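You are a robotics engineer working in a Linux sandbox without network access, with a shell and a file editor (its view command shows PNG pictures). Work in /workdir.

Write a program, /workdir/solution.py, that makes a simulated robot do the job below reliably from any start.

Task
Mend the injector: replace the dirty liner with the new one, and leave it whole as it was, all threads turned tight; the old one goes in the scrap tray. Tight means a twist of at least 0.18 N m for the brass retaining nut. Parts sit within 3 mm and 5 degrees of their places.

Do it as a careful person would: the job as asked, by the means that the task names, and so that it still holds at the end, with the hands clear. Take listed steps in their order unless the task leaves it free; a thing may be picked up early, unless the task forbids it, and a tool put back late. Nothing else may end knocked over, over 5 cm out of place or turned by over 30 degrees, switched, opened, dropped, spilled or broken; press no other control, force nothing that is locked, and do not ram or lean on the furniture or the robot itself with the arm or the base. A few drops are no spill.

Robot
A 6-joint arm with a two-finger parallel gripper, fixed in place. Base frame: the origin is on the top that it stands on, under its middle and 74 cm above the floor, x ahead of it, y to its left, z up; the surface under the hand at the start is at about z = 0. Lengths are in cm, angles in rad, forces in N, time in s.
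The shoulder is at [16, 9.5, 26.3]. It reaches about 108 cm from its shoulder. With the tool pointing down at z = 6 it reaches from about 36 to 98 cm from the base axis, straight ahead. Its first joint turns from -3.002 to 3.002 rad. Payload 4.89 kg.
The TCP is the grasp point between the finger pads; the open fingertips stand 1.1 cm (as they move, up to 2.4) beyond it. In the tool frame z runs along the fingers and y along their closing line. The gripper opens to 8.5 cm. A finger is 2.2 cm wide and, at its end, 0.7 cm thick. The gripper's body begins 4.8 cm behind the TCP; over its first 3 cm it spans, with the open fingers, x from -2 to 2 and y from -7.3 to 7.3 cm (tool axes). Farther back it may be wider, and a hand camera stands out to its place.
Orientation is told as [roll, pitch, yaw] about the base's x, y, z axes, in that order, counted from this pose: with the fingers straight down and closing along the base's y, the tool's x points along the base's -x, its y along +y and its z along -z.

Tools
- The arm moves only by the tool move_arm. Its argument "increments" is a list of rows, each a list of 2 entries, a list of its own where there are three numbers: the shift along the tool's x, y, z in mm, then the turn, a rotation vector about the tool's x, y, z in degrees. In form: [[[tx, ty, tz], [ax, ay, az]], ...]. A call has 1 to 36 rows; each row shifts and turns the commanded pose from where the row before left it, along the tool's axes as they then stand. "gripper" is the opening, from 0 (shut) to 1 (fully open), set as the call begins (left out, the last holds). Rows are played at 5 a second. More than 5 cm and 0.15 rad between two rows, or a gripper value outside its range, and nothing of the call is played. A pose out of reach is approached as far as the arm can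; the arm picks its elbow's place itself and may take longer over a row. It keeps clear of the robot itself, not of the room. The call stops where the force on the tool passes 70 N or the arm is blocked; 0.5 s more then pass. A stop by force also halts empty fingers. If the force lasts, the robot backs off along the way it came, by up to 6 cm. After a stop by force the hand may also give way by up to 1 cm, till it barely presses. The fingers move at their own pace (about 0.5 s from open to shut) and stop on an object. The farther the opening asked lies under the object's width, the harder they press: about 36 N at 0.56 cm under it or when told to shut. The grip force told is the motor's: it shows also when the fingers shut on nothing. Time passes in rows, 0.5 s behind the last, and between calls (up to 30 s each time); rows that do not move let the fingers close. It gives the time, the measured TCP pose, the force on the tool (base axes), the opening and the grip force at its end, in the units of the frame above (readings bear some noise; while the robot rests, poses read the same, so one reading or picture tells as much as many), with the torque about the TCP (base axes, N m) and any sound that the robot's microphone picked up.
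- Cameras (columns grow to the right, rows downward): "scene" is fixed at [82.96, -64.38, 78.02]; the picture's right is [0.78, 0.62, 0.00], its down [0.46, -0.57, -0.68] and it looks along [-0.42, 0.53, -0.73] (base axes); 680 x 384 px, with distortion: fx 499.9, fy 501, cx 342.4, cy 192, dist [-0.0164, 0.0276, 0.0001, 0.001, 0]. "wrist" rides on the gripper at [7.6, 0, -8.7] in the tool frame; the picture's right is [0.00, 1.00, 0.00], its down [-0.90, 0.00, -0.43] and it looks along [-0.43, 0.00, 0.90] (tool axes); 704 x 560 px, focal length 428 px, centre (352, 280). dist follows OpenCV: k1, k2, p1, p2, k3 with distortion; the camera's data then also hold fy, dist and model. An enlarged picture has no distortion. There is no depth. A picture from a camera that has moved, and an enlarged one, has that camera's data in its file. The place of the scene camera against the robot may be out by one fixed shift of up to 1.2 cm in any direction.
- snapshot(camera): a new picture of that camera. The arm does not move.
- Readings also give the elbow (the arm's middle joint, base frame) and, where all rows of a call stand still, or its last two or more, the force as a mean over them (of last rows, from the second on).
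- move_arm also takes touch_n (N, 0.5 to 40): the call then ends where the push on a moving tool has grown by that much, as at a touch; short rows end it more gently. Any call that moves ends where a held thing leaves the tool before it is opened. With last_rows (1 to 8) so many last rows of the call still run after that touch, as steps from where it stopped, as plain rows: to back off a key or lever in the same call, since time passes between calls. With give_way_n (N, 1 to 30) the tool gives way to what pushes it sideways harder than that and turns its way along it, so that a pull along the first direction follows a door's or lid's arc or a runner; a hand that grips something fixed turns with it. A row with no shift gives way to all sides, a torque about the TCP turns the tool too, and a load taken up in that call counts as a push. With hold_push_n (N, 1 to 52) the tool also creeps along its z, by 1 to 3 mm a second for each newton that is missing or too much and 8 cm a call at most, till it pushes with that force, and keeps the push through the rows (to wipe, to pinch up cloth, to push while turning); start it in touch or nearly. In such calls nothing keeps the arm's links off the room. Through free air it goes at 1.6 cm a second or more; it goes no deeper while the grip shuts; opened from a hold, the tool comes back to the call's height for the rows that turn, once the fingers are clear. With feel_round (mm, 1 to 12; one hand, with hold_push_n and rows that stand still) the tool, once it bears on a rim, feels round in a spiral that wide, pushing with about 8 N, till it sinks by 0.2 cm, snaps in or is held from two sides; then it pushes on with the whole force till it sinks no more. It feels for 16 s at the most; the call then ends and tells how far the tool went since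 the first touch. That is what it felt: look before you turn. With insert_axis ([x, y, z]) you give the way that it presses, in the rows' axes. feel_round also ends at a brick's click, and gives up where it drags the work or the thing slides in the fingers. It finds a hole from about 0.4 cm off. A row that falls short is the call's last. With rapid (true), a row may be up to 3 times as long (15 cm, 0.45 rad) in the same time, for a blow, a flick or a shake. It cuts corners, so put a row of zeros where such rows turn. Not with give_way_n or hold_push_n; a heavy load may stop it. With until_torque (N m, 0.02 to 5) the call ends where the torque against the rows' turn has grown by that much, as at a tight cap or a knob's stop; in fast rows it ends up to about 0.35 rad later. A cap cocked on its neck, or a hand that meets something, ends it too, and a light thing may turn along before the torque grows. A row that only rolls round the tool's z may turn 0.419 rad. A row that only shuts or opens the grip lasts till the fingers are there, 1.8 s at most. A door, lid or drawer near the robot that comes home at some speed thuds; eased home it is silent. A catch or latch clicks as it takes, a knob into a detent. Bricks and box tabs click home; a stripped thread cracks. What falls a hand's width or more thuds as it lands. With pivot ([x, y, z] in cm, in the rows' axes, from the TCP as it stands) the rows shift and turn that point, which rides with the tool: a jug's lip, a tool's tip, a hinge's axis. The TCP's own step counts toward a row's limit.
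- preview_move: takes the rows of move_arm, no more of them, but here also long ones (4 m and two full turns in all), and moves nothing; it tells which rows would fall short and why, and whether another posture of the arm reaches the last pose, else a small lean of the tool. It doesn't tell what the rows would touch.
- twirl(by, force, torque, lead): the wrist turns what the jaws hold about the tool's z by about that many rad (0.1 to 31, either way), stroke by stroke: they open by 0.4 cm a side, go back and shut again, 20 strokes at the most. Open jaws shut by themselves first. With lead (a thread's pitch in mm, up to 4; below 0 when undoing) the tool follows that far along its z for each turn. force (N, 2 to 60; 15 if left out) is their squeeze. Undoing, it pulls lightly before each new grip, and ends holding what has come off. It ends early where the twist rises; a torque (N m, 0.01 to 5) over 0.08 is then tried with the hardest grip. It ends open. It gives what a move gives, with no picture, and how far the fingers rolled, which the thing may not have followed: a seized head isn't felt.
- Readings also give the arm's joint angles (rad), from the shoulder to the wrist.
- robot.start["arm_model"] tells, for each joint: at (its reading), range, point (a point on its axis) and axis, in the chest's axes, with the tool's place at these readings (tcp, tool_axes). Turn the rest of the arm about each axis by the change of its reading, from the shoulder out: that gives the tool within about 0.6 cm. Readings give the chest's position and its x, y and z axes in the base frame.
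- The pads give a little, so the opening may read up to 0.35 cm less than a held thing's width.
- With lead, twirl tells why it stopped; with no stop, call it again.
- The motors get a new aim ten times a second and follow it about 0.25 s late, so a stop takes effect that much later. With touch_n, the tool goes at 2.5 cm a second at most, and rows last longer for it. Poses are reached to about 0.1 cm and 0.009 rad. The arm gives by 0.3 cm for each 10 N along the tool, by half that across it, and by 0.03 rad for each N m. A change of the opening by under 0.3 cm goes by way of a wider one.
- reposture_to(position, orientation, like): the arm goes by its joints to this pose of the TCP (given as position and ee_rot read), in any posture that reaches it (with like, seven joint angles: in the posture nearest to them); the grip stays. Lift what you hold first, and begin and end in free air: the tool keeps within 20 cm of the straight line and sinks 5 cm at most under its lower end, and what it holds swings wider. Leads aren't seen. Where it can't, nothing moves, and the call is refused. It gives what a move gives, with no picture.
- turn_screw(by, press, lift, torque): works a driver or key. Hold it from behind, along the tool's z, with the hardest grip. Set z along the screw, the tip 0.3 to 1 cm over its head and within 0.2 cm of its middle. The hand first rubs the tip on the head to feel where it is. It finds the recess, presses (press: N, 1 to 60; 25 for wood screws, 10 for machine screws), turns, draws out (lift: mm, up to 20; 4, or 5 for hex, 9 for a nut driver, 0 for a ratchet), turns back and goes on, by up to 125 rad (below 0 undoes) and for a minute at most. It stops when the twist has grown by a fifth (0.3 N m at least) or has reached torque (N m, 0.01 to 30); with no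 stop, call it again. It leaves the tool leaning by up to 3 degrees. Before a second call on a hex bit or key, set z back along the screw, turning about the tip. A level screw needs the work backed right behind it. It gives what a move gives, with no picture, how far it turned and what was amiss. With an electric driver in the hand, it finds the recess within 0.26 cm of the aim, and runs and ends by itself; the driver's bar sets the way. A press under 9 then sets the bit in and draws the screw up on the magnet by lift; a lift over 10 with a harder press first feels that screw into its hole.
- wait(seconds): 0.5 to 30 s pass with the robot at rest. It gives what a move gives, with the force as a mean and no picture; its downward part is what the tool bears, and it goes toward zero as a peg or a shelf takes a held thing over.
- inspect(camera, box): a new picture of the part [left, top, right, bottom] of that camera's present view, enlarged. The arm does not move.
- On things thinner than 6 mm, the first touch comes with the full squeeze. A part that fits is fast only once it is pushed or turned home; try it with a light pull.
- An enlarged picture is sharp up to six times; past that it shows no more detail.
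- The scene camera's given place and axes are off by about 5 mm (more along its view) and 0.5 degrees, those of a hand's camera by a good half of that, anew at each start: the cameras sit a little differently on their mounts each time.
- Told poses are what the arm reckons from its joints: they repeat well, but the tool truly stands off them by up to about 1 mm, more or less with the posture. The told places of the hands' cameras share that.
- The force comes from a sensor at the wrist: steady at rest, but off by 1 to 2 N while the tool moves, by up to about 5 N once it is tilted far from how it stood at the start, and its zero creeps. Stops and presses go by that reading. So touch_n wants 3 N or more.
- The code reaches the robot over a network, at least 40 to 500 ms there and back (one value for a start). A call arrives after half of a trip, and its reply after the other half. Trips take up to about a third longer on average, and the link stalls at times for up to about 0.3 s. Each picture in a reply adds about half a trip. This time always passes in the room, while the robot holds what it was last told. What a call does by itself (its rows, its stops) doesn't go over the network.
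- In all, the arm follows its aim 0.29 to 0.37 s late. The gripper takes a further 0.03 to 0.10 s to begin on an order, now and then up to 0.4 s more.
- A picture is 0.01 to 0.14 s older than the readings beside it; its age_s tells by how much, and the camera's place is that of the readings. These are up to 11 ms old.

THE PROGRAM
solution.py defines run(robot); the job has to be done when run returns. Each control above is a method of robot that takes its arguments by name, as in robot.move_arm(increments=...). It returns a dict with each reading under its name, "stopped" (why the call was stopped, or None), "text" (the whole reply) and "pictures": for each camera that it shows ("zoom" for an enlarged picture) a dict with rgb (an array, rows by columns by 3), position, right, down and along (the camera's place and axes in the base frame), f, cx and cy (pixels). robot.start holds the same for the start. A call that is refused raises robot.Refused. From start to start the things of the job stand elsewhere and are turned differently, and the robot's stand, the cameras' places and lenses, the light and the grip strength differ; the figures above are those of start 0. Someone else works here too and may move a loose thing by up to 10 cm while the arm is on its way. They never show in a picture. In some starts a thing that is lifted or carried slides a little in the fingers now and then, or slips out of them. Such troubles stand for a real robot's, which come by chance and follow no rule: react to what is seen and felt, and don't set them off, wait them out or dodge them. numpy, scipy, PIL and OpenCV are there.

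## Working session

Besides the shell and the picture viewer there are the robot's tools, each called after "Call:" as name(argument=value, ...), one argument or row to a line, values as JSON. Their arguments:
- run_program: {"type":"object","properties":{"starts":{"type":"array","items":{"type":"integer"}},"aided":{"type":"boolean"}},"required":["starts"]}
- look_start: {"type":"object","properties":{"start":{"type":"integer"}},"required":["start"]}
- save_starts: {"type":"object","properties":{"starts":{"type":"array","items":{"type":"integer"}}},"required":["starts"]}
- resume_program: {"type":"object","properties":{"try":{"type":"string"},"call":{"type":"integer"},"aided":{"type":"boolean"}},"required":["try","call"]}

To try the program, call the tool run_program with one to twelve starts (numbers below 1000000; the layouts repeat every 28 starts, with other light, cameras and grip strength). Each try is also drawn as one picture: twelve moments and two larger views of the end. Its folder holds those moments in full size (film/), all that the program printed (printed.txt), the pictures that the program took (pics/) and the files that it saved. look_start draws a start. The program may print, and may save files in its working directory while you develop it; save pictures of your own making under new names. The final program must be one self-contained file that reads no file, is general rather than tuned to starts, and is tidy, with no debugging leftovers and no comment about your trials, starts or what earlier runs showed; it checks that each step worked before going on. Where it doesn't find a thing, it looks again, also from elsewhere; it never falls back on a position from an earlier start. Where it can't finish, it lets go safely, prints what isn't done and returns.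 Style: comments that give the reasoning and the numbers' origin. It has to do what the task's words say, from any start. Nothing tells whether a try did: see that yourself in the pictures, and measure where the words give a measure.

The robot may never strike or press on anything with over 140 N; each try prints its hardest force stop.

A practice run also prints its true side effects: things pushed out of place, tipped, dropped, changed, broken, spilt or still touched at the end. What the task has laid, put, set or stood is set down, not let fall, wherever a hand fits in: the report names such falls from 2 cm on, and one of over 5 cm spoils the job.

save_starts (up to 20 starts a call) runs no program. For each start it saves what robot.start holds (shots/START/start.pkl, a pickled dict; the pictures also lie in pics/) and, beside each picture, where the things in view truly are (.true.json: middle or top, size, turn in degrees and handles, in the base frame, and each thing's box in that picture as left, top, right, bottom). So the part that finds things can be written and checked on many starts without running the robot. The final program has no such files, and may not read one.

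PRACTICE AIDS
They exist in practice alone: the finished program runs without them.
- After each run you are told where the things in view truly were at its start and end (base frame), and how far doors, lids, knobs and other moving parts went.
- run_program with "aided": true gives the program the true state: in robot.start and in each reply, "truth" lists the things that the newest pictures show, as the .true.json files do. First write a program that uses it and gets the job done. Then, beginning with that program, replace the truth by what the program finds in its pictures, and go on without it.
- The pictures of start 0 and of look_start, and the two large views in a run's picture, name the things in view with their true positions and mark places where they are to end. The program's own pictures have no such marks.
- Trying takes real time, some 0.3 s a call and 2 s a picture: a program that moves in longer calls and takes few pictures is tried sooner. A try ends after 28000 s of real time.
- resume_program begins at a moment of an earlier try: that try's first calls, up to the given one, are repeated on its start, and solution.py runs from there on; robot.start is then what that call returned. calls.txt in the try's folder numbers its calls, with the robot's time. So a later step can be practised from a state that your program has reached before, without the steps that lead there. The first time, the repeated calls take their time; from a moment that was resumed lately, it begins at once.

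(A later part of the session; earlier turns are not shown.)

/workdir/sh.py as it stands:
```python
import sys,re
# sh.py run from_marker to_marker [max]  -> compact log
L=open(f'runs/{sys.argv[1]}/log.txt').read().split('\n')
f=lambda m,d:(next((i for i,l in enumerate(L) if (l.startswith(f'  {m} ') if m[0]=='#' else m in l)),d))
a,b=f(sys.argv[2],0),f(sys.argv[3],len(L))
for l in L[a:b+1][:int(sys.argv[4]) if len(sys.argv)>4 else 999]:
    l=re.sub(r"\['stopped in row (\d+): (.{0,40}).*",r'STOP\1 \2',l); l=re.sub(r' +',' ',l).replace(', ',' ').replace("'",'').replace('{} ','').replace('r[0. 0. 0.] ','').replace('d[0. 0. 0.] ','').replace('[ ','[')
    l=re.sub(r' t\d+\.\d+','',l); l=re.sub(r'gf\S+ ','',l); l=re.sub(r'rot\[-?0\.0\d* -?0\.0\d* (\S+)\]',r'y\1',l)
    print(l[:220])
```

Call:
run_program(
  starts=[3,6,8,11,15,17,19,21],
  aided=true,
)

```text
start 3: the program ran to its end; ended at 399 s after 292 calls; force stops 0; side effects: none; picture: runs/018_start3/film.png
truly, at the start (base frame, cm): new liner middle [24.4, 62.0, 4.9], turned 90.0 degrees; septum head middle [24.0, 44.0, 10.6], turned 90.0 degrees; green septum cap middle [24.0, 44.0, 12.3], turned 90.0 degrees; brass retaining nut middle [24.0, 44.0, 9.1], turned 90.0 degrees; inj scrap top [20.4, 23.8, 0.4], turned 116.0 degrees; teal t-shirt middle [-5.8, 25.9, 5.4], its own corners (two of the hem, then the upper outer ends) [[-8.8, 17.7, 0.6], [-7.0, 21.1, 0.5], [-1.0, 18.2, 3.0], [-1.1, 18.5, 0.5]], the middle of its top edge [-6.2, 28.4, 9.6], 11% lying open; injector leaflet middle [1.5, 65.7, 13.3], turned 90.0 degrees; white laundry tub middle [-6.0, 27.0, 3.8], turned 90.0 degrees
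truly, at the end (base frame, cm): septum head middle [23.9, 44.0, 10.6], turned 88.0 degrees; green septum cap middle [23.9, 44.0, 12.3], turned 88.0 degrees; brass retaining nut middle [23.9, 43.9, 9.1], turned 163.0 degrees; dirty liner middle [20.6, 24.0, 0.8], turned -123.0 degrees; inj scrap top [20.4, 23.8, 0.4], turned 116.0 degrees; injector stand middle [23.9, 43.9, 4.4], turned 90.0 degrees; liner board middle [25.0, 62.0, 2.2], turned 90.0 degrees; scrap tray middle [20.4, 23.8, 1.2], turned 116.0 degrees; injector leaflet middle [1.5, 65.7, 13.3], turned 90.0 degrees; teal t-shirt middle [-5.8, 25.9, 5.4], its own corners (two of the hem, then the upper outer ends) [[-8.8, 17.7, 0.6], [-7.0, 21.1, 0.5], [-1.0, 18.2, 3.0], [-1.1, 18.5, 0.5]], the middle of its top edge [-6.2, 28.4, 9.6], 11% lying open; white laundry tub middle [-6.0, 27.0, 3.8], turned 90.0 degrees
{'scrap_liner': 'lift', 'insert_liner': 'slide', 'remove_head': 'lift'}
While scrapping the dirty liner: the part slipped from the fingers.
The nut is tight at 0.43 N m.
The injector is mended.

start 6: the program ran to its end; ended at 781 s after 584 calls; force stops 0; side effects: inj nut on the floor; picture: runs/018_start6/film.png
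truly, at the start (base frame, cm): new liner middle [65.0, -34.4, 4.9], turned -12.0 degrees; septum head middle [49.0, -34.0, 10.6], turned 0.0 degrees; green septum cap middle [49.0, -34.0, 12.3], turned 0.0 degrees; brass retaining nut middle [49.0, -34.0, 9.1], turned 0.0 degrees; inj scrap top [24.9, -31.3, 0.4], turned 0.0 degrees; injector stand middle [49.0, -34.0, 4.4], turned 0.0 degrees; scrap tray middle [24.9, -31.3, 1.2], turned 0.0 degrees; liner board middle [64.9, -35.0, 2.2], turned -12.0 degrees
truly, at the end (base frame, cm): septum head middle [49.0, -34.0, 10.6], turned 1.0 degrees; green septum cap middle [49.0, -34.0, 12.3], turned 1.0 degrees; dirty liner middle [24.2, -31.2, 0.8], turned 81.0 degrees; inj scrap top [24.4, -31.3, 0.4], turned 0.0 degrees; scrap tray middle [24.4, -31.3, 1.2], turned 0.0 degrees; teal t-shirt middle [30.9, -4.2, 5.4], its own corners (two of the hem, then the upper outer ends) [[22.7, -1.2, 0.6], [26.1, -3.0, 0.5], [23.2, -8.9, 3.0], [23.5, -8.9, 0.5]], the middle of its top edge [33.4, -3.8, 9.6], 11% lying open; injector stand middle [49.0, -34.0, 4.4], turned 0.0 degrees; white laundry tub middle [32.0, -4.0, 3.8], turned 0.0 degrees
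{'refit_nut': 'tilt', 'refit_head': 'slide', 'remove_head': 'tilt'}
While taking the head off: the part slipped from the fingers.
While putting the nut back: the part slipped from the fingers.
While putting the nut back: the brass nut is nowhere to be seen.
While putting the nut back: the brass nut is nowhere to be seen.
While putting the nut back: the brass nut is nowhere to be seen.
Not done: putting the nut back, tightening the nut

start 8: the program ran to its end; ended at 863 s after 565 calls; force stops 0; side effects: none; picture: runs/018_start8/film.png
truly, at the start (base frame, cm): new liner middle [63.9, -29.1, 4.9], turned -7.0 degrees; septum head middle [49.0, -29.0, 10.6], turned 0.0 degrees; green septum cap middle [49.0, -29.0, 12.3], turned 0.0 degrees; brass retaining nut middle [49.0, -29.0, 9.1], turned 0.0 degrees; inj scrap top [31.9, -25.5, 0.4], turned 14.0 degrees; scrap tray middle [31.9, -25.5, 1.2], turned 14.0 degrees
truly, at the end (base frame, cm): septum head middle [49.1, -28.9, 10.6], turned -17.0 degrees; green septum cap middle [49.1, -28.9, 12.3], turned -17.0 degrees; brass retaining nut middle [49.0, -29.0, 9.1], turned 117.0 degrees; dirty liner middle [32.1, -25.7, 0.8], turned -38.0 degrees; inj scrap top [32.2, -25.7, 0.4], turned 15.0 degrees; injector stand middle [49.0, -29.0, 4.4], turned 0.0 degrees; liner board middle [63.9, -29.6, 2.2], turned -7.0 degrees; scrap tray middle [32.2, -25.7, 1.2], turned 15.0 degrees; injector leaflet middle [72.5, -4.0, 13.3], turned 5.0 degrees; teal t-shirt middle [30.9, 0.8, 5.4], its own corners (two of the hem, then the upper outer ends) [[22.7, 3.8, 0.6], [26.1, 2.0, 0.5], [23.2, -3.9, 3.0], [23.5, -3.9, 0.5]], the middle of its top edge [33.4, 1.2, 9.6], 11% lying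 open; white laundry tub middle [32.0, 1.0, 3.8], turned 0.0 degrees
{'refit_nut': 'carry', 'remove_head': 'tilt', 'refit_head': 'carry'}
While taking the head off: the part slipped from the fingers.
While putting the head back: the part slipped from the fingers.
While putting the head back: the part slipped from the fingers.
While putting the head back: there is no room for the septum head.
While putting the nut back: the part slipped from the fingers.
The nut is tight at 0.45 N m.
The injector is mended.

start 11: the program ran to its end; ended at 630 s after 594 calls; force stops 0; side effects: inj nut on the floor; picture: runs/018_start11/film.png
truly, at the start (base frame, cm): new liner middle [65.8, -29.4, 4.9], turned 3.0 degrees; septum head middle [49.0, -29.0, 10.6], turned 0.0 degrees; green septum cap middle [49.0, -29.0, 12.3], turned 0.0 degrees; brass retaining nut middle [49.0, -29.0, 9.1], turned 0.0 degrees; inj scrap top [29.3, -31.6, 0.4], turned -20.0 degrees; injector leaflet middle [67.5, -3.0, 13.3], turned -9.0 degrees; teal t-shirt middle [30.9, 0.8, 5.4], its own corners (two of the hem, then the upper outer ends) [[22.7, 3.8, 0.6], [26.1, 2.0, 0.5], [23.2, -3.9, 3.0], [23.5, -3.9, 0.5]], the middle of its top edge [33.4, 1.2, 9.6], 11% lying open; white laundry tub middle [32.0, 1.0, 3.8], turned 0.0 degrees; injector stand middle [49.0, -29.0, 4.4], turned 0.0 degrees
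truly, at the end (base frame, cm): septum head middle [49.1, -29.0, 10.6], turned 5.0 degrees; green septum cap middle [49.1, -29.0, 12.3], turned 5.0 degrees; dirty liner middle [29.0, -31.8, 0.8], turned -109.0 degrees; inj scrap top [28.7, -31.5, 0.4], turned -20.0 degrees; injector stand middle [49.0, -29.0, 4.4], turned 0.0 degrees; scrap tray middle [28.7, -31.5, 1.2], turned -20.0 degrees; liner board middle [65.8, -30.0, 2.2], turned 3.0 degrees; injector leaflet middle [67.5, -3.0, 13.3], turned -9.0 degrees
{'refit_nut': 'tilt', 'remove_nut': 'lift', 'insert_liner': 'carry'}
While taking the nut off: the part slipped from the fingers.
While putting the new liner in: the part slipped from the fingers.
While putting the nut back: the part slipped from the fingers.
While putting the nut back: the brass nut is nowhere to be seen.
While putting the nut back: the brass nut is nowhere to be seen.
While putting the nut back: the brass nut is nowhere to be seen.
Not done: putting the nut back, tightening the nut

start 15: the program ran to its end; ended at 697 s after 454 calls; force stops 0; side effects: none; picture: runs/018_start15/film.png
truly, at the start (base frame, cm): new liner middle [66.7, -34.2, 4.9], turned 2.0 degrees; septum head middle [49.0, -34.0, 10.6], turned 0.0 degrees; green septum cap middle [49.0, -34.0, 12.3], turned 0.0 degrees; brass retaining nut middle [49.0, -34.0, 9.1], turned 0.0 degrees; inj scrap top [29.5, -37.5, 0.4], turned 23.0 degrees; teal t-shirt middle [30.9, -4.2, 5.4], its own corners (two of the hem, then the upper outer ends) [[22.7, -1.2, 0.6], [26.1, -3.0, 0.5], [23.2, -8.9, 3.0], [23.5, -8.9, 0.5]], the middle of its top edge [33.4, -3.8, 9.6], 11% lying open; injector leaflet middle [67.5, -2.9, 13.3], turned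 4.0 degrees; white laundry tub middle [32.0, -4.0, 3.8], turned 0.0 degrees; injector stand middle [49.0, -34.0, 4.4], turned 0.0 degrees; liner board middle [66.7, -34.8, 2.2], turned 2.0 degrees
truly, at the end (base frame, cm): septum head middle [48.9, -34.0, 10.6], turned 12.0 degrees; green septum cap middle [48.9, -34.0, 12.3], turned 12.0 degrees; brass retaining nut middle [49.0, -34.0, 9.1], turned 127.0 degrees; dirty liner middle [29.7, -37.4, 0.8], turned 116.0 degrees; inj scrap top [29.9, -37.3, 0.4], turned 23.0 degrees; injector stand middle [49.0, -34.0, 4.4], turned 0.0 degrees; liner board middle [66.7, -34.8, 2.2], turned 2.0 degrees; scrap tray middle [29.9, -37.3, 1.2], turned 23.0 degrees; injector leaflet middle [67.5, -2.9, 13.3], turned 4.0 degrees; teal t-shirt middle [30.9, -4.2, 5.4], its own corners (two of the hem, then the upper outer ends) [[22.7, -1.2, 0.6], [26.1, -3.0, 0.5], [23.2, -8.9, 3.0], [23.5, -8.9, 0.5]], the middle of its top edge [33.4, -3.8, 9.6], 11% lying open; white laundry tub middle [32.0, -4.0, 3.8], turned 0.0 degrees
{'remove_head': 'carry', 'remove_nut': 'lift', 'refit_head': 'tilt'}
While taking the nut off: the part slipped from the fingers.
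While taking the head off: the part slipped from the fingers.
While putting the head back: the part slipped from the fingers.
While putting the head back: there is no room for the septum head.
The nut is tight at 0.38 N m.
The injector is mended.

start 17: the program ran to its end; ended at 646 s after 470 calls; force stops 0; side effects: inj nut is still touched; picture: runs/018_start17/film.png
truly, at the start (base frame, cm): new liner middle [63.7, -29.1, 4.9], turned 3.0 degrees; septum head middle [49.0, -29.0, 10.6], turned 0.0 degrees; green septum cap middle [49.0, -29.0, 12.3], turned 0.0 degrees; brass retaining nut middle [49.0, -29.0, 9.1], turned 0.0 degrees; inj scrap top [30.8, -27.2, 0.4], turned -19.0 degrees
truly, at the end (base frame, cm): septum head middle [48.9, -28.9, 10.6], turned -11.0 degrees; green septum cap middle [48.9, -28.9, 12.3], turned -11.0 degrees; brass retaining nut middle [39.1, -34.6, 14.7], turned 156.0 degrees; dirty liner middle [31.0, -27.0, 0.8], turned 72.0 degrees; inj scrap top [30.8, -27.2, 0.4], turned -19.0 degrees; injector stand middle [49.0, -29.0, 4.4], turned 0.0 degrees; scrap tray middle [30.8, -27.2, 1.2], turned -19.0 degrees; liner board middle [63.7, -29.7, 2.2], turned 3.0 degrees; teal t-shirt middle [30.9, 0.8, 5.4], its own corners (two of the hem, then the upper outer ends) [[22.7, 3.8, 0.6], [26.1, 2.0, 0.5], [23.2, -3.9, 3.0], [23.5, -3.9, 0.5]], the middle of its top edge [33.4, 1.2, 9.6], 11% lying open; white laundry tub middle [32.0, 1.0, 3.8], turned 0.0 degrees
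{'remove_nut': 'tilt', 'scrap_liner': 'tilt', 'refit_head': 'carry'}
While taking the nut off: the part slipped from the fingers.
While scrapping the dirty liner: the part slipped from the fingers.
While putting the head back: the part slipped from the fingers.
While putting the nut back: there is no room for the brass nut.
While putting the nut back: there is no room for the brass nut.
While putting the nut back: there is no room for the brass nut.
While putting the nut back: there is no room for the brass nut.
Not done: putting the nut back, tightening the nut

start 19: the program ran to its end; ended at 595 s after 434 calls; force stops 0; side effects: none; picture: runs/018_start19/film.png
truly, at the start (base frame, cm): new liner middle [68.4, -24.1, 4.9], turned -6.0 degrees; septum head middle [49.0, -24.0, 10.6], turned 0.0 degrees; green septum cap middle [49.0, -24.0, 12.3], turned 0.0 degrees; brass retaining nut middle [49.0, -24.0, 9.1], turned 0.0 degrees; inj scrap top [26.4, -22.4, 0.4], turned -9.0 degrees; scrap tray middle [26.4, -22.4, 1.2], turned -9.0 degrees
truly, at the end (base frame, cm): septum head middle [48.9, -23.9, 10.6], turned -10.0 degrees; green septum cap middle [48.9, -23.9, 12.3], turned -10.0 degrees; brass retaining nut middle [48.9, -23.9, 9.1], turned 164.0 degrees; dirty liner middle [26.7, -22.5, 0.8], turned -100.0 degrees; inj scrap top [25.9, -22.3, 0.4], turned -9.0 degrees; injector stand middle [48.9, -23.9, 4.4], turned 0.0 degrees; liner board middle [68.3, -24.7, 2.2], turned -6.0 degrees; scrap tray middle [25.9, -22.3, 1.2], turned -9.0 degrees; injector leaflet middle [68.5, -0.4, 13.3], turned -4.0 degrees; teal t-shirt middle [30.9, 5.8, 5.4], its own corners (two of the hem, then the upper outer ends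) [[22.7, 8.8, 0.6], [26.1, 7.0, 0.5], [23.2, 1.1, 3.0], [23.5, 1.1, 0.5]], the middle of its top edge [33.4, 6.2, 9.6], 11% lying open; white laundry tub middle [32.0, 6.0, 3.8], turned 0.0 degrees
{'insert_liner': 'slide', 'remove_head': 'slide', 'refit_head': 'tilt'}
While putting the head back: the part slipped from the fingers.
While putting the head back: there is no room for the septum head.
The nut is tight at 0.35 N m.
The injector is mended.

start 21: the program ran to its end; ended at 456 s after 351 calls; force stops 0; side effects: inj head was dropped, not set down; inj nut was dropped, not set down; picture: runs/018_start21/film.png
truly, at the start (base frame, cm): new liner middle [66.1, -29.2, 4.9], turned 5.0 degrees; septum head middle [49.0, -29.0, 10.6], turned 0.0 degrees; green septum cap middle [49.0, -29.0, 12.3], turned 0.0 degrees; brass retaining nut middle [49.0, -29.0, 9.1], turned 0.0 degrees; inj scrap top [25.7, -24.9, 0.4], turned 14.0 degrees; injector stand middle [49.0, -29.0, 4.4], turned 0.0 degrees
truly, at the end (base frame, cm): septum head middle [49.0, -28.9, 10.6], turned 12.0 degrees; green septum cap middle [49.0, -28.9, 12.3], turned 12.0 degrees; brass retaining nut middle [49.0, -28.9, 9.1], turned 50.0 degrees; dirty liner middle [26.5, -21.4, 0.8], turned -91.0 degrees; inj scrap top [25.6, -24.8, 0.4], turned 14.0 degrees; injector stand middle [49.0, -28.9, 4.4], turned 0.0 degrees; liner board middle [66.2, -29.8, 2.2], turned 5.0 degrees; scrap tray middle [25.6, -24.8, 1.2], turned 14.0 degrees; injector leaflet middle [70.8, -3.6, 13.3], turned -10.0 degrees; teal t-shirt middle [30.9, 0.8, 5.4], its own corners (two of the hem, then the upper outer ends) [[22.7, 3.8, 0.6], [26.1, 2.0, 0.5], [23.2, -3.9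, 3.0], [23.5, -3.9, 0.5]], the middle of its top edge [33.4, 1.2, 9.6], 11% lying open; white laundry tub middle [32.0, 1.0, 3.8], turned 0.0 degrees
{'refit_head': 'carry', 'refit_nut': 'carry', 'remove_nut': 'carry'}
While taking the nut off: the part slipped from the fingers.
While putting the head back: the part slipped from the fingers.
While putting the nut back: the part slipped from the fingers.
The nut is tight at 0.35 N m.
The injector is mended.
```

```bash
cd /workdir && grep -n "DROP\|>>>\|^examine\|^sits\|^park\|nudge\|===" runs/018_start21/log.txt | cut -c1-200; echo; python3 sh.py 018_start11 '=== remove_head' '=== scrap_liner' | tail -22 | cut -c1-210
```

```text
36:=== survey -> None 
92:DROP carry brass nut [ 49.37 -37.83  16.66]
95:>>> While taking the nut off: the part slipped from the fingers.
106:examine -> Pose([ 49.13 -37.35   0.  ],[0. 0. 1.],0.00) TRUE brass retaining nut [49.1, -37.4, 0.8] tilt 0 yaw 171.0
111:=== remove_nut -> None 
141:park -> None TRUE new liner [66.1, -29.2, 4.9] tilt 0 yaw 5.0 TRUE septum head [40.5, -39.0, 1.8] tilt 0 yaw -8.0 TRUE brass retaining nut [49.1, -37.4, 0.8] tilt 0 yaw 171.0 TRUE liner board [66.
142:=== remove_head -> None 
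175:=== scrap_liner -> None 
208:sits -> True 
209:=== insert_liner -> None 
230:DROP carry septum head [ 48.04 -32.85  15.63]
233:>>> While putting the head back: the part slipped from the fingers.
240:sits -> False 
250:examine -> Pose([ 47.95 -32.87   1.2 ],[0. 0. 1.],0.00) TRUE septum head [48.0, -32.9, 3.2] tilt 0 yaw 9.0
287:sits -> True 
288:=== refit_head -> None 
305:DROP carry brass nut [ 49.6  -35.51  16.66]
308:>>> While putting the nut back: the part slipped from the fingers.
319:examine -> Pose([ 49.64 -38.61   0.  ],[0. 0. 1.],0.00) TRUE brass retaining nut [49.6, -38.7, 0.8] tilt 0 yaw 148.0
346:=== refit_nut -> None 
408:>>> The nut is tight at 0.35 N m.
409:=== tighten -> None 
411:>>> The injector is mended.

 #138 n3 d[4.5 0.5 -10.1] r[-0. -20. -0.] p[48.86 -29.36 15.71] rot[-0.002 -0.347 1.45] F[-0.3 -0.3 0.1] Tz-0.04 gap2.18 j6 -2.452 
 #139 n1 {gripper: 0.262} p[48.86 -29.38 15.7] rot[0.0 -0.347 1.45] F[-0.02 -0.46 0.25] Tz-0.03 gap2.18 j6 -2.452 
 #140 n8 d[13.7 0. 37.6] {touch_n: 6} p[48.83 -29.35 11.69] rot[0.0 -0.347 1.45] F[-0.3 -1.0 0.0] Tz-0.02 gap2.18 j6 -2.452 
 #141 n2 {gripper: 0.0} p[48.83 -29.34 11.68] rot[-0.001 -0.349 1.45] F[-0.38 -0.88 -0.08] Tz-0.03 gap0.63 j6 -2.452 
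grip -> None dirty liner grasp [2.711 0. 8.676] [-0.342 0. -0.94 ]
 #142 inspect
 fit dirty liner Pose([48.92 -28.68 2.55],[-0. -0.03 1. ],0.27) guess [48.89 -28.92 2.6 ] TRUE dirty liner [49.0 -29.0 6.5] tilt 0 yaw -3.0
see_grasp dirty liner [2.499 -0.005 8.804] [-0.312 0. -0.95 ] 0.27
 #143 n14 d[-23. 0. -62.9] {touch_n: 7} p[48.88 -29.36 18.38] rot[0.0 -0.347 1.451] F[-0.3 -0.7 -0.3] Tz-0.04 gap0.63 j6 -2.452 
 #146 n1 d[-2.4 0. -6.6] p[48.89 -29.35 19.1] rot[0.0 -0.347 1.451] F[-0.7 -0.3 -0.8] Tz-0.07 gap0.63 j6 -2.452 
 #147 n23 d[121.8 47.3 30.4] r[-20. 64. 95.] p[33.34 -33.25 19.08] rot[0.004 0.757 -0.342] F[0.0 0.9 0.1] Tz0.08 gap0.63 j6 -0.483 
 #148 n2 d[-30.3 0. 31.8] p[33.34 -33.25 14.71] rot[0.002 0.757 -0.342] F[-0.8 0.5 0.1] Tz0.02 gap0.63 j6 -0.483 
 #149 snapshot
spot_slab -> None stand TRUE injector stand [49.0 -29.0 4.4] tilt 0 yaw 0.0
spot_slab -> None liner board TRUE liner board [65.9 -30.0 2.2] tilt 0 yaw 3.0
spot_slab -> ([28.84 -31.32 0. ],2.79) scrap tray TRUE scrap tray [29.3 -31.6 1.2] tilt 0 yaw -20.0
 #151 n3 d[-57.9 0. 60.9] {touch_n: 10.0} p[33.36 -33.29 6.25] rot[0.002 0.757 -0.342] F[-0.9 0.2 0.0] Tz0.01 gap0.63 j6 -0.483 
 #152 n17 d[-22.8 0. 24. ] {touch_n: 3} p[33.35 -33.32 3.07] rot[0.002 0.759 -0.342] F[-0.3 0.2 1.7] Tz0.03 gap0.63 j6 -0.483 
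 #153 n1 {gripper: 0.262} p[33.35 -33.31 3.07] rot[0.002 0.759 -0.342] F[-0.83 0.23 0.56] Tz0.0 gap2.18 j6 -0.483 
 #154 n2 d[13.8 -0. -54.5] p[35.88 -34.18 7.97] rot[0.002 0.757 -0.342] F[-0.7 0.5 -0.3] Tz0.02 gap2.18 j6 -0.461 
 #155 inspect
=== scrap_liner -> None 
```

```bash
cd /workdir && grep -n "DROP\|>>>\|^examine\|^sits\|^park\|nudge\|===\|^grip" runs/018_start17/log.txt | cut -c1-200 | tail -32; python3 sh.py 018_start17 '=== refit_head' 'no room' | tail -24 | cut -c1-200
```

```text
138:grip -> None septum head grasp [-0.028  0.     3.4  ] [ 0.002  0.    -1.   ]
159:park -> None TRUE new liner [63.7, -29.1, 4.9] tilt 0 yaw 3.0 TRUE septum head [49.5, -40.6, 1.8] tilt 0 yaw -7.0 TRUE brass retaining nut [47.5, -53.8, 0.8] tilt 180 yaw -175.0 TRUE liner board [
160:=== remove_head -> None 
171:grip -> None dirty liner grasp [2.731 0.    8.743] [-0.342  0.    -0.94 ]
178:DROP tilt dirty liner [ 42.05 -29.74  20.16]
181:>>> While scrapping the dirty liner: the part slipped from the fingers.
188:sits -> False 
198:examine -> Pose([ 42.77 -15.39   0.21],[-0.02 -1.    0.05],0.57) TRUE dirty liner [42.7, -19.3, 0.4] tilt 88 yaw 3.0
206:examine -> Pose([ 42.81 -15.39   0.3 ],[-0.03 -1.    0.04],0.58) TRUE dirty liner [42.7, -19.3, 0.4] tilt 88 yaw 3.0
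214:grip -> None dirty liner grasp [0.169 0.    2.919] [-0.86  0.   -0.51]
237:=== scrap_liner -> None 
251:grip -> None new liner grasp [-0.088  0.     8.98 ] [ 0.002  0.    -1.   ]
277:sits -> True 
278:=== insert_liner -> None 
287:grip -> None septum head grasp [0.015 0.    3.3  ] [ 0.003  0.    -1.   ]
294:DROP carry septum head [ 50.8  -33.18  15.5 ]
297:>>> While putting the head back: the part slipped from the fingers.
304:sits -> False 
314:examine -> Pose([ 50.74 -33.16   1.2 ],[0. 0. 1.],0.00) TRUE septum head [50.7, -33.0, 3.2] tilt 0 yaw -12.0
328:grip -> None septum head grasp [0.021 0.    3.29 ] [ 0.  0. -1.]
351:sits -> True 
352:=== refit_head -> None 
358:examine -> Pose([ 47.49 -53.87   1.77],[-0.01  0.05 -1.  ],0.55) TRUE brass retaining nut [47.5, -53.8, 0.8] tilt 180 yaw -175.0
370:grip -> None brass nut grasp [0.174 0.    1.189] [-0.755  0.     0.654]
393:park -> None TRUE new liner [49.0, -29.0, 6.5] tilt 1 yaw -7.0 TRUE septum head [48.9, -28.9, 10.6] tilt 0 yaw -11.0 TRUE brass retaining nut [49.4, -40.9, 1.8] tilt 90 yaw -79.0 TRUE liner board 
400:examine -> Pose([ 50.2  -40.82   1.79],[-0.98 -0.17 -0.03],0.52) TRUE brass retaining nut [49.4, -40.9, 1.8] tilt 90 yaw -80.0
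410:grip -> None brass nut grasp [1.235 0.    2.392] [-0.679  0.    -0.734]
432:>>> While putting the nut back: there is no room for the brass nut.
455:>>> While putting the nut back: there is no room for the brass nut.
477:>>> While putting the nut back: there is no room for the brass nut.
501:>>> While putting the nut back: there is no room for the brass nut.
545:>>> Not done: putting the nut back, tightening the nut
 #365 n1 d[0.2 0.5 0.2] p[47.63 -41.29 2.44] rot[-0.002 0.852 -2.969] F[2.9 -2.8 -0.2] Tz0.39 gap3.56 j6 1.641 
grip -> None brass nut grasp [1.235 0. 2.392] [-0.679 0. -0.734]
 #366 inspect
 fit brass nut Pose([50.24 -40.88 1.97],[-0.98 -0.17 0. ],0.47) guess [50.2 -40.84 1.79] TRUE brass retaining nut [49.5 -41.0 1.8] tilt 90 yaw -79.0
see_grasp brass nut [1.382 0.051 2.295] [-0.657 0. -0.754] 0.47
 #367 n4 d[11.3 0. -9.9] {touch_n: 7} p[47.62 -41.27 3.94] rot[-0.002 0.852 -2.969] F[2.2 -2.7 -1.5] Tz0.35 gap3.56 j6 1.641 
 #370 n4 d[102.4 0. -89.9] p[47.63 -41.29 17.55] rot[-0.002 0.852 -2.969] F[2.8 -3.0 -1.8] Tz0.39 gap3.56 j6 1.641 
 #371 n14 d[23.6 -5.6 2.7] r[-0. -91. 9.] p[50.23 -40.5 17.6] rot[0.0 -0.744 -3.142] F[0.1 3.7 -0.7] Tz0.37 gap3.56 j6 2.519 
 #372 n1 d[6.6 0. 7.2] p[50.26 -40.53 16.61] rot[-0.005 -0.75 -3.138] F[0.2 3.8 -1.0] Tz0.4 gap3.56 j6 2.52 
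 #373 snapshot
spot_slab -> None stand TRUE injector stand [49.0 -29.0 4.4] tilt 0 yaw 0.0
spot_slab -> None liner board TRUE liner board [63.7 -29.7 2.2] tilt 0 yaw 3.0
spot_slab -> ([29.06 -26.46 0. ],2.79) scrap tray TRUE scrap tray [30.8 -27.2 1.2] tilt 0 yaw -19.0
 #376 n4 d[-53.8 16.5 49.8] r[18. 0. 20.] p[42.67 -40.83 16.62] rot[0.002 -0.749 2.667] F[1.8 4.4 0.6] Tz0.51 gap3.56 j6 2.784 
 #377 snapshot
spot_slab -> None stand TRUE injector stand [49.0 -29.0 4.4] tilt 0 yaw 0.0
spot_slab -> None liner board TRUE liner board [63.7 -29.7 2.2] tilt 0 yaw 3.0
spot_slab -> ([29.36 -26.46 0. ],2.79) scrap tray TRUE scrap tray [30.8 -27.2 1.2] tilt 0 yaw -19.0
 #380 n4 d[100.2 -16. -92.8] r[-17. -0. -18.] p[56.27 -43.49 16.63] rot[0.003 -0.75 3.095] F[-0.1 3.7 -0.4] Tz0.37 gap3.56 j6 2.583 
 #381 snapshot
spot_slab -> None stand TRUE injector stand [49.0 -29.0 4.4] tilt 0 yaw 0.0
spot_slab -> None liner board TRUE liner board [63.7 -29.7 2.2] tilt 0 yaw 3.0
spot_slab -> ([29.06 -26.46 0. ],2.79) scrap tray TRUE scrap tray [30.8 -27.2 1.2] tilt 0 yaw -19.0
>>> While putting the nut back: there is no room for the brass nut.
```

```bash
cd /workdir && for s in 8 15 19; do echo "== $s"; grep -n "DROP\|>>>\|^examine\|^park\|nudge\|===" runs/018_start$s/log.txt | sed 's/TRUE new liner[^T]*//; s/TRUE liner board.*//' | cut -c1-170 | grep -v "survey\|insert_l\|scrap_l"; done; cat runs/018_start21/printed.txt; tail -5 runs/018_start21/calls.txt | cut -c1-200
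```

```text
== 8
101:park -> None TRUE septum head [49.0, -29.1, 10.6] tilt 0 yaw 2.0 TRUE brass retaining nut [49.6, -40.5, 0.8] tilt 0 yaw 144.0 
102:=== remove_nut -> None 
123:DROP tilt septum head [ 46.73 -31.82  15.93]
126:>>> While taking the head off: the part slipped from the fingers.
147:examine -> Pose([ 46.44 -32.84   2.43],[-0.75  0.66 -0.08],0.46) TRUE septum head [45.1, -31.6, 2.4] tilt 95 yaw 48.0
148:=== remove_head -> None 
223:examine -> Pose([ 46.4  -32.83   2.5 ],[-0.75  0.66 -0.07],0.41) TRUE septum head [45.1, -31.6, 2.4] tilt 95 yaw 48.0
229:nudge -> None 
249:examine -> None TRUE septum head [37.4, -42.1, 1.0] tilt 95 yaw -65.0
278:examine -> Pose([ 38.33 -43.67   1.07],[-0.51  0.86 -0.08],0.43) TRUE septum head [37.4, -42.1, 1.0] tilt 95 yaw -65.0
307:park -> None TRUE septum head [40.8, -38.9, 1.0] tilt 95 yaw -28.0 TRUE brass retaining nut [49.6, -40.5, 0.8] tilt 0 yaw 144.0 
320:examine -> Pose([ 42.23 -37.87   1.01],[-0.8  -0.59 -0.08],0.42) TRUE septum head [40.8, -38.9, 1.0] tilt 95 yaw -28.0
334:>>> While putting the head back: the part slipped from the fingers.
360:examine -> Pose([ 41.08 -36.52   1.03],[-0.72 -0.69 -0.06],0.41) TRUE septum head [39.8, -37.7, 1.0] tilt 94 yaw -47.0
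387:DROP carry septum head [ 44.23 -40.48  14.79]
390:>>> While putting the head back: the part slipped from the fingers.
417:examine -> Pose([ 44.9  -39.27   1.13],[-0.7  -0.71 -0.08],0.43) TRUE septum head [43.6, -40.5, 1.0] tilt 95 yaw 132.0
449:>>> While putting the head back: there is no room for the septum head.
471:park -> None TRUE septum head [60.0, -39.0, 1.8] tilt 0 yaw -16.0 TRUE brass retaining nut [49.6, -40.5, 0.8] tilt 0 yaw 144.0 
506:=== refit_head -> None 
525:DROP carry brass nut [ 48.76 -37.32  16.74]
528:>>> While putting the nut back: the part slipped from the fingers.
539:examine -> Pose([ 48.75 -37.39   0.  ],[0. 0. 1.],0.00) TRUE brass retaining nut [48.7, -37.3, 0.8] tilt 0 yaw 124.0
569:=== refit_nut -> None 
617:>>> The nut is tight at 0.45 N m.
618:=== tighten -> None 
620:>>> The injector is mended.
== 15
98:DROP lift brass nut [ 48.92 -34.01  13.58]
101:>>> While taking the nut off: the part slipped from the fingers.
109:examine -> Pose([ 48.91 -34.03   8.87],[-0.01 -0.01  1.  ],0.51) TRUE brass retaining nut [49.0, -34.0, 9.7] tilt 0 yaw -177.0
158:park -> None TRUE septum head [48.9, -34.0, 10.6] tilt 0 yaw 4.0 TRUE brass retaining nut [49.5, -45.5, 0.8] tilt 0 yaw 104.0 
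159:=== remove_nut -> None 
178:DROP carry septum head [ 41.64 -43.83  14.91]
181:>>> While taking the head off: the part slipped from the fingers.
192:examine -> Pose([ 41.57 -43.84   0.  ],[0. 0. 1.],0.00) TRUE septum head [41.6, -43.8, 1.8] tilt 0 yaw -16.0
197:=== remove_head -> None 
282:DROP tilt septum head [ 42.49 -42.87  16.02]
285:>>> While putting the head back: the part slipped from the fingers.
301:examine -> Pose([ 45.26 -51.75   1.11],[-0.3   0.95 -0.08],0.50) TRUE septum head [44.8, -50.0, 1.0] tilt 95 yaw 21.0
334:park -> None TRUE septum head [41.2, -45.8, 1.0] tilt 94 yaw 148.0 TRUE brass retaining nut [49.5, -45.5, 0.8] tilt 0 yaw 104.0 
347:examine -> Pose([ 42.42 -44.74   1.01],[-0.75 -0.66 -0.05],0.42) TRUE septum head [41.2, -45.8, 1.0] tilt 94 yaw 148.0
382:>>> While putting the head back: there is no room for the septum head.
399:park -> None TRUE septum head [40.5, -45.5, 1.8] tilt 0 yaw -1.0 TRUE brass retaining nut [49.5, -45.5, 0.8] tilt 0 yaw 104.0 
438:=== refit_head -> None 
468:=== refit_nut -> None 
534:>>> The nut is tight at 0.38 N m.
535:=== tighten -> None 
537:>>> The injector is mended.
== 19
102:park -> None TRUE septum head [49.0, -24.0, 10.6] tilt 0 yaw 0.0 TRUE brass retaining nut [49.6, -35.4, 0.8] tilt 0 yaw 137.0 
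103:=== remove_nut -> None 
136:park -> None TRUE septum head [39.0, -34.1, 1.8] tilt 0 yaw -16.0 TRUE brass retaining nut [49.6, -35.4, 0.8] tilt 0 yaw 137.0 
137:=== remove_head -> None 
217:DROP tilt septum head [ 44.05 -30.37  16.31]
220:>>> While putting the head back: the part slipped from the fingers.
246:examine -> None TRUE septum head [28.6, -51.8, 1.0] tilt 95 yaw -4.0
328:examine -> Pose([ 28.5  -53.54   1.15],[ 0.05  0.99 -0.09],0.47) TRUE septum head [28.6, -51.8, 1.0] tilt 95 yaw -4.0
364:>>> While putting the head back: there is no room for the septum head.
383:park -> None TRUE septum head [37.7, -30.9, 1.8] tilt 0 yaw -27.0 TRUE brass retaining nut [49.6, -35.4, 0.8] tilt 0 yaw 137.0 
422:=== refit_head -> None 
456:=== refit_nut -> None 
506:>>> The nut is tight at 0.35 N m.
507:=== tighten -> None 
509:>>> The injector is mended.
{'refit_head': 'carry', 'refit_nut': 'carry', 'remove_nut': 'carry'}
While taking the nut off: the part slipped from the fingers.
While putting the head back: the part slipped from the fingers.
While putting the nut back: the part slipped from the fingers.
The nut is tight at 0.35 N m.
The injector is mended.
347 451.7 s move_arm
348 454.1 s move_arm
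349 454.1 s inspect
350 454.4 s inspect
351 455.9 s move_arm
```

```bash
cd /workdir && python3 sh.py 018_start21 '#214' '=== refit_nut' | grep -v "inspect\|spot_slab\|preview" | cut -c1-175 | sed 's/TRUE.*\]/&/' | sed -n '1,200p' | awk 'NR>8 && NR<45 || NR>66'
```

```text
 #222 n2 {gripper: 0.0} p[47.86 -32.99 4.46] y-1.623 F[-0.28 -0.2 1.51] Tz0.01 gap1.76 j6 0.703 
grip -> None septum head grasp [0.022 0. 3.26 ] [-0.002 0. -1. ]
 fit septum head Pose([47.84 -33.03 1.26],[0.01 0.01 1. ],0.19) guess [47.84 -32.97 1.2 ] TRUE septum head [47.9 -32.9 3.2] tilt 1 yaw 9.0
see_grasp septum head [-0.037 0. 3.199] [0.005 0. -1. ] 0.19
 #224 n3 d[0. 0. -15.] {touch_n: 7} p[47.92 -32.91 5.95] y-1.623 F[-0.2 0.3 -0.4] Tz-0.02 gap1.76 j6 0.705 
 #227 n3 d[0. 0. -89.1] p[47.98 -33.01 14.89] y-1.623 F[0.0 -0.5 -0.2] Tz-0.02 gap1.76 j6 0.705 
 #228 n1 d[16.5 9.6 -8. ] r[-0. -0. -3.] p[48.93 -31.37 15.64] y-1.559 F[-0.2 -0.7 0.2] Tz0.0 gap1.76 j6 0.675 
 fit injector Pose([48.97 -28.82 8.8 ],[0. 0. 1.],0.49) guess [48.98 -28.88 8.8 ] TRUE injector stand [49.0 -29.0 4.4] tilt 0 yaw 0.0
 fit septum head Pose([48.94 -31.29 12.6 ],[0. 0. 1.],0.43) guess [48.91 -31.35 12.38] TRUE septum head [48.9 -31.3 14.4] tilt 1 yaw 13.0
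see_grasp septum head [0.082 0.025 3.043] [-0.002 -0. -1. ] 0.43
check_grasp -> None septum head grasp [0.022 0. 3.26 ] [-0.002 0. -1. ]
 #231 n1 d[25.7 -0.1 13.9] {touch_n: 10.0} p[48.93 -28.84 14.24] y-1.559 F[-0.5 -0.8 0.5] Tz0.01 gap1.76 j6 0.707 
 #232 n1 d[0. 0.4 -0. ] p[48.92 -28.85 14.25] y-1.559 F[-0.6 -0.7 0.0] Tz0.01 gap1.76 j6 0.707 
 #233 n1 d[0.1 0.4 -0. ] r[-0. 0. -0.] p[49.02 -28.82 14.24] y-1.559 F[-0.3 -0.2 0.6] Tz0.0 gap1.76 j6 0.709 
 #234 n14 d[0.1 0. 27.8] {touch_n: 4} p[49.0 -28.88 11.82] y-1.559 F[-0.2 -2.0 1.3] Tz0.01 gap1.76 j6 0.709 STOP14 the force on the tool changed by as much
 #235 n2 p[49.0 -28.88 11.82] y-1.559 F[-0.1 -1.87 1.07] Tz0.01 gap1.76 j6 0.709 
 #236 n1 {gripper: 0.4} p[48.96 -28.82 11.83] y-1.559 F[-0.08 -0.84 1.15] Tz-0.01 gap3.35 j6 0.709 
 #237 n1 d[-0.1 0. -30. ] p[49.03 -28.77 14.85] y-1.559 F[0.2 0.0 0.6] Tz-0.01 gap3.35 j6 0.71 
 #239 n1 d[-0. -0.8 -22.7] r[0. 0. -0.] {touch_n: 10.0} p[48.89 -28.79 17.08] y-1.559 F[0.5 -0.2 0.7] Tz-0.02 gap3.35 j6 0.709 
 fit septum head Pose([48.99 -28.77 8.8 ],[0. 0. 1.],0.51) guess [48.99 -28.71 8.8 ] TRUE septum head [49.0 -28.9 10.6] tilt 0 yaw 13.0
sits -> True 
=== refit_head -> None 
 #243 n3 d[-85. 3.6 8. ] r[0. 0. 6.] p[49.06 -37.39 16.28] y-1.658 F[-0.2 -0.3 0.8] Tz0.0 gap3.35 j6 0.707 
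 #244 n3 d[0. 0. 104.] {touch_n: 10.0 gripper: 0.606} p[49.06 -37.36 5.82] y-1.658 F[-0.3 -0.4 0.9] Tz0.01 gap5.16 j6 0.707 
 fit brass nut Pose([49.09 -37.33 0. ],[0. 0. 1.],0.55) guess [49.08 -37.48 0. ] TRUE brass retaining nut [49.1 -37.4 0.8] tilt 0 yaw 171.0
 #248 n3 d[0. 0. -101.5] p[49.03 -37.33 16.06] y-1.658 F[0.0 -0.2 1.0] Tz-0.01 gap5.16 j6 0.707 
 #249 n25 d[0.3 -0. 0. ] r[0. 0. -180.] p[49.08 -37.32 15.97] y1.478 F[-0.1 -1.0 0.6] Tz0.0 gap5.16 j6 -2.428 
 #250 n3 d[0. 0. 95.4] {touch_n: 10.0 gripper: 0.606} p[49.09 -37.31 6.45] y1.476 F[-0.2 -0.7 1.0] Tz0.01 gap5.16 j6 -2.426 
 #251 n8 d[0. 0. 40.] {touch_n: 6} p[49.08 -37.29 2.49] y1.476 F[0.5 -0.5 0.9] Tz0.01 gap5.16 j6 -2.426 
 #252 n2 {gripper: 0.0} p[49.07 -37.29 2.49] y1.476 F[0.38 -0.4 1.12] Tz0.01 gap3.6 j6 -2.426 
grip -> None brass nut grasp [0.032 0. 2.49 ] [0.002 0. -1. ]
 fit brass nut Pose([49.07 -37.36 0.08],[0. -0.01 1. ],0.71) guess [49.06 -37.33 0. ] TRUE brass retaining nut [49.1 -37.4 0.8] tilt 0 yaw 171.0
see_grasp brass nut [0.061 -0.008 2.41 ] [0.008 -0. -1. ] 0.71
 #254 n3 d[0. 0. -15.] {touch_n: 7} p[49.06 -37.29 3.99] y1.476 F[0.0 -0.3 -0.3] Tz-0.01 gap3.6 j6 -2.426 
 #257 n4 d[0. 0. -124.9] p[49.09 -37.31 16.51] y1.476 F[-0.2 0.3 -0.3] Tz-0.01 gap3.6 j6 -2.426 
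 #258 n3 d[-18.8 -1.6 -1.7] r[-0. 0. 18.] p[49.58 -35.53 16.62] y1.168 F[0.2 -0.8 0.0] Tz0.0 gap3.6 j6 -2.091 
 fit brass nut Pose([49.66 -38.66 0.08],[0. -0. 1.],0.68) guess [49.63 -38.61 0. ] TRUE brass retaining nut [49.6 -38.7 0.8] tilt 0 yaw 147.0
see_grasp brass nut [0.114 -0.016 2.396] [0. -0. -1.] 0.68
 #286 n3 d[0. 0. -15.] {touch_n: 7} p[49.61 -38.56 3.91] y1.704 F[-0.7 0.0 -0.1] Tz-0.01 gap3.52 j6 -2.658 
 #289 n4 d[0. 0. -124.9] p[49.58 -38.63 16.47] y1.704 F[-0.4 -0.3 0.1] Tz-0.02 gap3.52 j6 -2.66 
 #290 n12 d[-89.9 33.9 -7.8] r[0. -0. 84.] p[51.46 -28.29 17.3] y0.228 F[-0.3 -0.3 -0.3] Tz-0.01 gap3.52 j6 -1.04 
 fit septum head Pose([48.97 -28.78 8.8 ],[0. 0. 1.],0.49) guess [48.94 -28.79 8.8 ] TRUE septum head [49.0 -28.9 10.6] tilt 0 yaw 13.0
 fit brass nut Pose([51.37 -28.27 14.81],[-0.01 -0. 1. ],0.60) guess [51.41 -28.3 14.82] TRUE brass retaining nut [51.4 -28.3 15.6] tilt 0 yaw 63.0
see_grasp brass nut [0.092 0.034 2.486] [0.005 -0. -1. ] 0.6
check_grasp -> None brass nut grasp [0.057 0. 2.48 ] [-0.003 0. -1. ]
 #293 n1 d[24.9 0.4 13.9] r[-0. 0. -0.] {touch_n: 10.0} p[49.07 -28.86 15.91] y0.228 F[0.0 -0.3 0.1] Tz0.01 gap3.52 j6 -1.082 
 #294 n1 d[0.2 0.7 -0. ] r[-0. 0. 0.] p[49.05 -28.77 15.89] y0.228 F[0.0 -0.6 0.1] Tz0.0 gap3.52 j6 -1.082 
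 #295 n26 d[0.2 0. 51.1] {touch_n: 4} p[49.05 -28.89 11.38] y0.23 F[1.7 -3.7 -2.1] Tz0.04 gap3.52 j6 -1.084 STOP25 the force on the tool changed by as much
 #296 n2 p[49.05 -28.89 11.38] y0.23 F[-0.38 -4.55 -1.86] Tz0.05 gap3.52 j6 -1.084 
=== refit_nut -> None 
```

```bash
cd /workdir && python3 sh.py 018_start21 '=== refit_nut' '=== tighten' | grep -v "inspect\|spot_slab\|preview\|^grip" | cut -c1-140 | head -30; python3 sh.py 018_start21 'DROP carry septum' '#205' | cut -c1-150 | head -4;  python3 sh.py 018_start8 'DROP carry brass' 'xxx' | cut -c1-150 | head -4;  python3 sh.py 018_start17 'DROP carry septum' 'xxx' | cut -c1-150 | head -4; grep -A2 'DROP carry brass' runs/018_start21/log.txt | cut -c1-250
```

```text
=== refit_nut -> None 
 #297 n1 d[0. 0. 0.5] p[49.05 -28.89 11.38] y0.23 F[-1.6 -4.7 0.5] Tz0.05 gap3.52 j6 -1.084 
 #298 n16 d[0. 0. 1.2] r[0. 0. 223.] {until_torque: 0.1} p[48.98 -28.88 11.26] y2.632 F[-2.3 -5.0 1.1] Tz0.04 gap3.48 j6 2.798 
 #299 n1 {gripper: 0.606} p[48.97 -28.89 11.25] y2.632 F[-0.48 -0.46 1.35] Tz0.01 gap5.12 j6 2.798 
 #301 n2 d[0.1 -0.1 -48.5] p[49.04 -28.79 16.02] y2.632 F[-0.8 -0.2 0.4] Tz-0.01 gap5.12 j6 2.8 
 #302 n36 d[-0.2 -0.1 -6.6] r[0. -0. -264.] {gripper: 0.606} p[49.11 -28.82 16.75] y0.951 F[-0.6 -0.6 0.5] Tz-0.01 gap5.12 j6 -1.803 
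 #303 n7 d[0.1 -0. -1.3] r[-0. -0. -51.] {gripper: 0.606} p[49.09 -28.81 16.9] y1.845 F[-0.5 -0.1 0.3] Tz-0.01 gap5.12 j6 -2.695 
 fit septum head Pose([49.02 -28.79 8.8 ],[0. 0. 1.],0.65) guess [49.04 -28.84 8.8 ] TRUE septum head [49.0 -28.9 10.6] tilt 0 yaw 12.0
 #305 n1 d[0.2 -0.4 0. ] {gripper: 0.606} p[49.09 -28.81 16.9] y1.845 F[-0.4 -0.1 0.3] Tz-0.01 gap5.12 j6 -2.695 
 #306 n12 d[0. 0. 55.7] {touch_n: 6} p[49.13 -28.81 11.35] y1.845 F[0.0 -0.4 1.4] Tz0.02 gap5.12 j6 -2.695 
 #307 n1 d[-0.3 0.7 0. ] p[49.06 -28.71 11.37] y1.845 F[-0.4 -0.7 1.3] Tz0.01 gap5.12 j6 -2.695 
 #308 n1 d[0.5 0.4 0. ] p[49.02 -28.86 11.38] y1.845 F[0.0 0.2 0.9] Tz0.0 gap5.12 j6 -2.697 
 #309 n1 d[-0.4 -0.1 0. ] p[48.96 -28.77 11.37] y1.845 F[-0.3 -0.2 0.9] Tz0.0 gap5.12 j6 -2.697 
 #310 n1 d[0.3 -0.4 0. ] p[49.02 -28.85 11.37] y1.845 F[-0.6 0.1 0.7] Tz0.01 gap5.12 j6 -2.697 
 #311 n1 d[-0.4 -0.1 0. ] p[49.07 -28.7 11.34] y1.845 F[-0.1 -0.5 1.2] Tz0.01 gap5.12 j6 -2.695 
 #312 n1 d[0.5 0.5 0. ] p[49.03 -28.85 11.35] y1.845 F[0.0 -0.2 0.7] Tz0.01 gap5.12 j6 -2.697 
 #313 n2 {gripper: 0.0} p[48.99 -28.87 11.37] y1.845 F[-2.44 -1.55 1.15] Tz0.02 gap3.6 j6 -2.697 
 #314 n1 d[0.1 0.4 0. ] p[48.98 -28.87 11.37] y1.845 F[-0.4 -1.0 0.8] Tz0.01 gap3.6 j6 -2.697 
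 fit brass nut Pose([49.02 -28.87 8.84],[0.01 -0.01 1. ],0.53) guess [48.95 -28.81 8.78] TRUE brass retaining nut [49.0 -28.9 9.6] tilt 0 ya
see_grasp brass nut [0.024 -0.046 2.526] [0.003 -0. -1. ] 0.53
 #316 n1 d[0. 0. 0.5] p[48.98 -28.87 11.37] y1.845 F[0.0 -0.7 0.8] Tz0.01 gap3.6 j6 -2.697 
 #317 n22 d[0. 0. 1.7] r[0. 0. 315.] {until_torque: 0.1} p[48.96 -28.87 11.19] y2.625 F[0.1 -0.7 3.8] Tz0.04 gap3.6 j6 2.805 
 #318 n1 {gripper: 0.606} p[48.96 -28.86 11.11] y2.634 F[-0.08 -0.37 1.17] Tz0.01 gap5.12 j6 2.798 
 #319 n1 d[0.8 -1.2 -0.5] p[49.15 -28.77 11.19] y2.634 F[-0.5 -0.1 0.8] Tz0.0 gap5.12 j6 2.801 
 #320 n14 r[0. 0. -315.] p[49.16 -28.77 11.16] y1.852 F[-0.4 -0.5 0.4] Tz0.01 gap5.12 j6 -2.7 
 #321 n1 d[-0.1 1. 0. ] p[49.06 -28.81 11.16] y1.848 F[0.2 -0.1 0.9] Tz0.01 gap5.12 j6 -2.7 
 #322 n1 d[-0.2 0.2 0. ] p[49.06 -28.81 11.16] y1.848 F[0.1 0.1 0.6] Tz0.01 gap5.12 j6 -2.7 
 #323 n2 {gripper: 0.0} p[48.97 -28.78 11.14] y1.848 F[-0.99 -0.65 0.8] Tz0.01 gap3.48 j6 -2.7 
 #324 n1 d[0. 0. 0.5] p[48.97 -28.78 11.15] y1.848 F[-0.3 -0.5 0.8] Tz0.02 gap3.48 j6 -2.7 
 #325 n22 d[0. 0. 1.8] r[0. 0. 315.] {until_torque: 0.1} p[48.91 -28.84 10.97] y2.63 F[-1.7 0.0 4.0] Tz0.01 gap3.48 j6 2.8 
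DROP carry septum head [48.04 -32.85 15.63]
 #188 n2 d[2.8 18. -1.1] {gripper: 0.259} p[49.52 -31.78 15.8] y-1.05 F[-0.3 -0.4 0.7] Tz0.0 gap2.2 j6 0.168 [heard: thud]
 #189 n2 {gripper: 0.0} p[49.52 -31.78 15.79] y-1.05 F[-0.48 -0.38 0.83] Tz-0.01 gap0.0 j6 0.168 
>>> While putting the head back: the part slipped from the fingers.
DROP carry brass nut [48.76 -37.32 16.74]
 #483 n2 d[8.9 -16.1 -1.3] {gripper: 0.465} p[48.28 -35.46 16.94] y-2.367 F[-0.1 -0.1 0.7] Tz-0.01 gap3.92 j6 1.424 [heard: thud]
 #484 n2 {gripper: 0.0} p[48.28 -35.46 16.94] y-2.367 F[-0.25 -0.33 0.37] Tz-0.01 gap0.0 j6 1.424 
>>> While putting the nut back: the part slipped from the fingers.
DROP carry septum head [50.8 -33.18 15.5 ]
 #256 n2 d[4.3 28.3 -2. ] {gripper: 0.259} p[51.16 -30.35 15.69] y-0.314 F[0.2 -0.1 0.2] Tz0.01 gap2.2 j6 -0.524 [heard: thud]
 #257 n2 {gripper: 0.0} p[51.11 -30.31 15.67] y-0.314 F[0.43 0.05 0.08] Tz0.01 gap0.0 j6 -0.525 
>>> While putting the head back: the part slipped from the fingers.
DROP carry brass nut [ 49.37 -37.83  16.66]
  #65 t91.0 n2 d[16.9 -2.9 -0.1] r[0. 0. 0.] {'gripper': 0.465} p[49.45, -39.51, 16.75] rot[-0.002, -0.002, 1.452] F[0.3, 0.3, 0.5] Tz-0.01 gap3.93 gf0.1 j6 -2.421 ['heard: thud']
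  #66 t92.5 n2 d[0. 0. 0.] r[0. 0. 0.] {'gripper': 0.0} p[49.44, -39.52, 16.75] rot[-0.002, -0.002, 1.452] F[0.14, 0.42, 0.61] Tz-0.01 gap0.0 gf23.9 j6 -2.421 
--
DROP carry brass nut [ 49.6  -35.51  16.66]
  #259 t317.3 n2 d[-18.4   2.3  -1.7] r[0. 0. 0.] {'gripper': 0.465} p[50.11, -33.69, 16.81] rot[0.002, 0.004, 1.168] F[0.5, -0.2, 0.8] Tz0.0 gap3.93 gf0.0 j6 -2.063 ['heard: thud']
  #260 t318.8 n2 d[0. 0. 0.] r[0. 0. 0.] {'gripper': 0.0} p[50.11, -33.69, 16.81] rot[0.002, 0.004, 1.168] F[0.24, -0.59, 0.86] Tz0.0 gap0.0 gf25.6 j6 -2.063 
```

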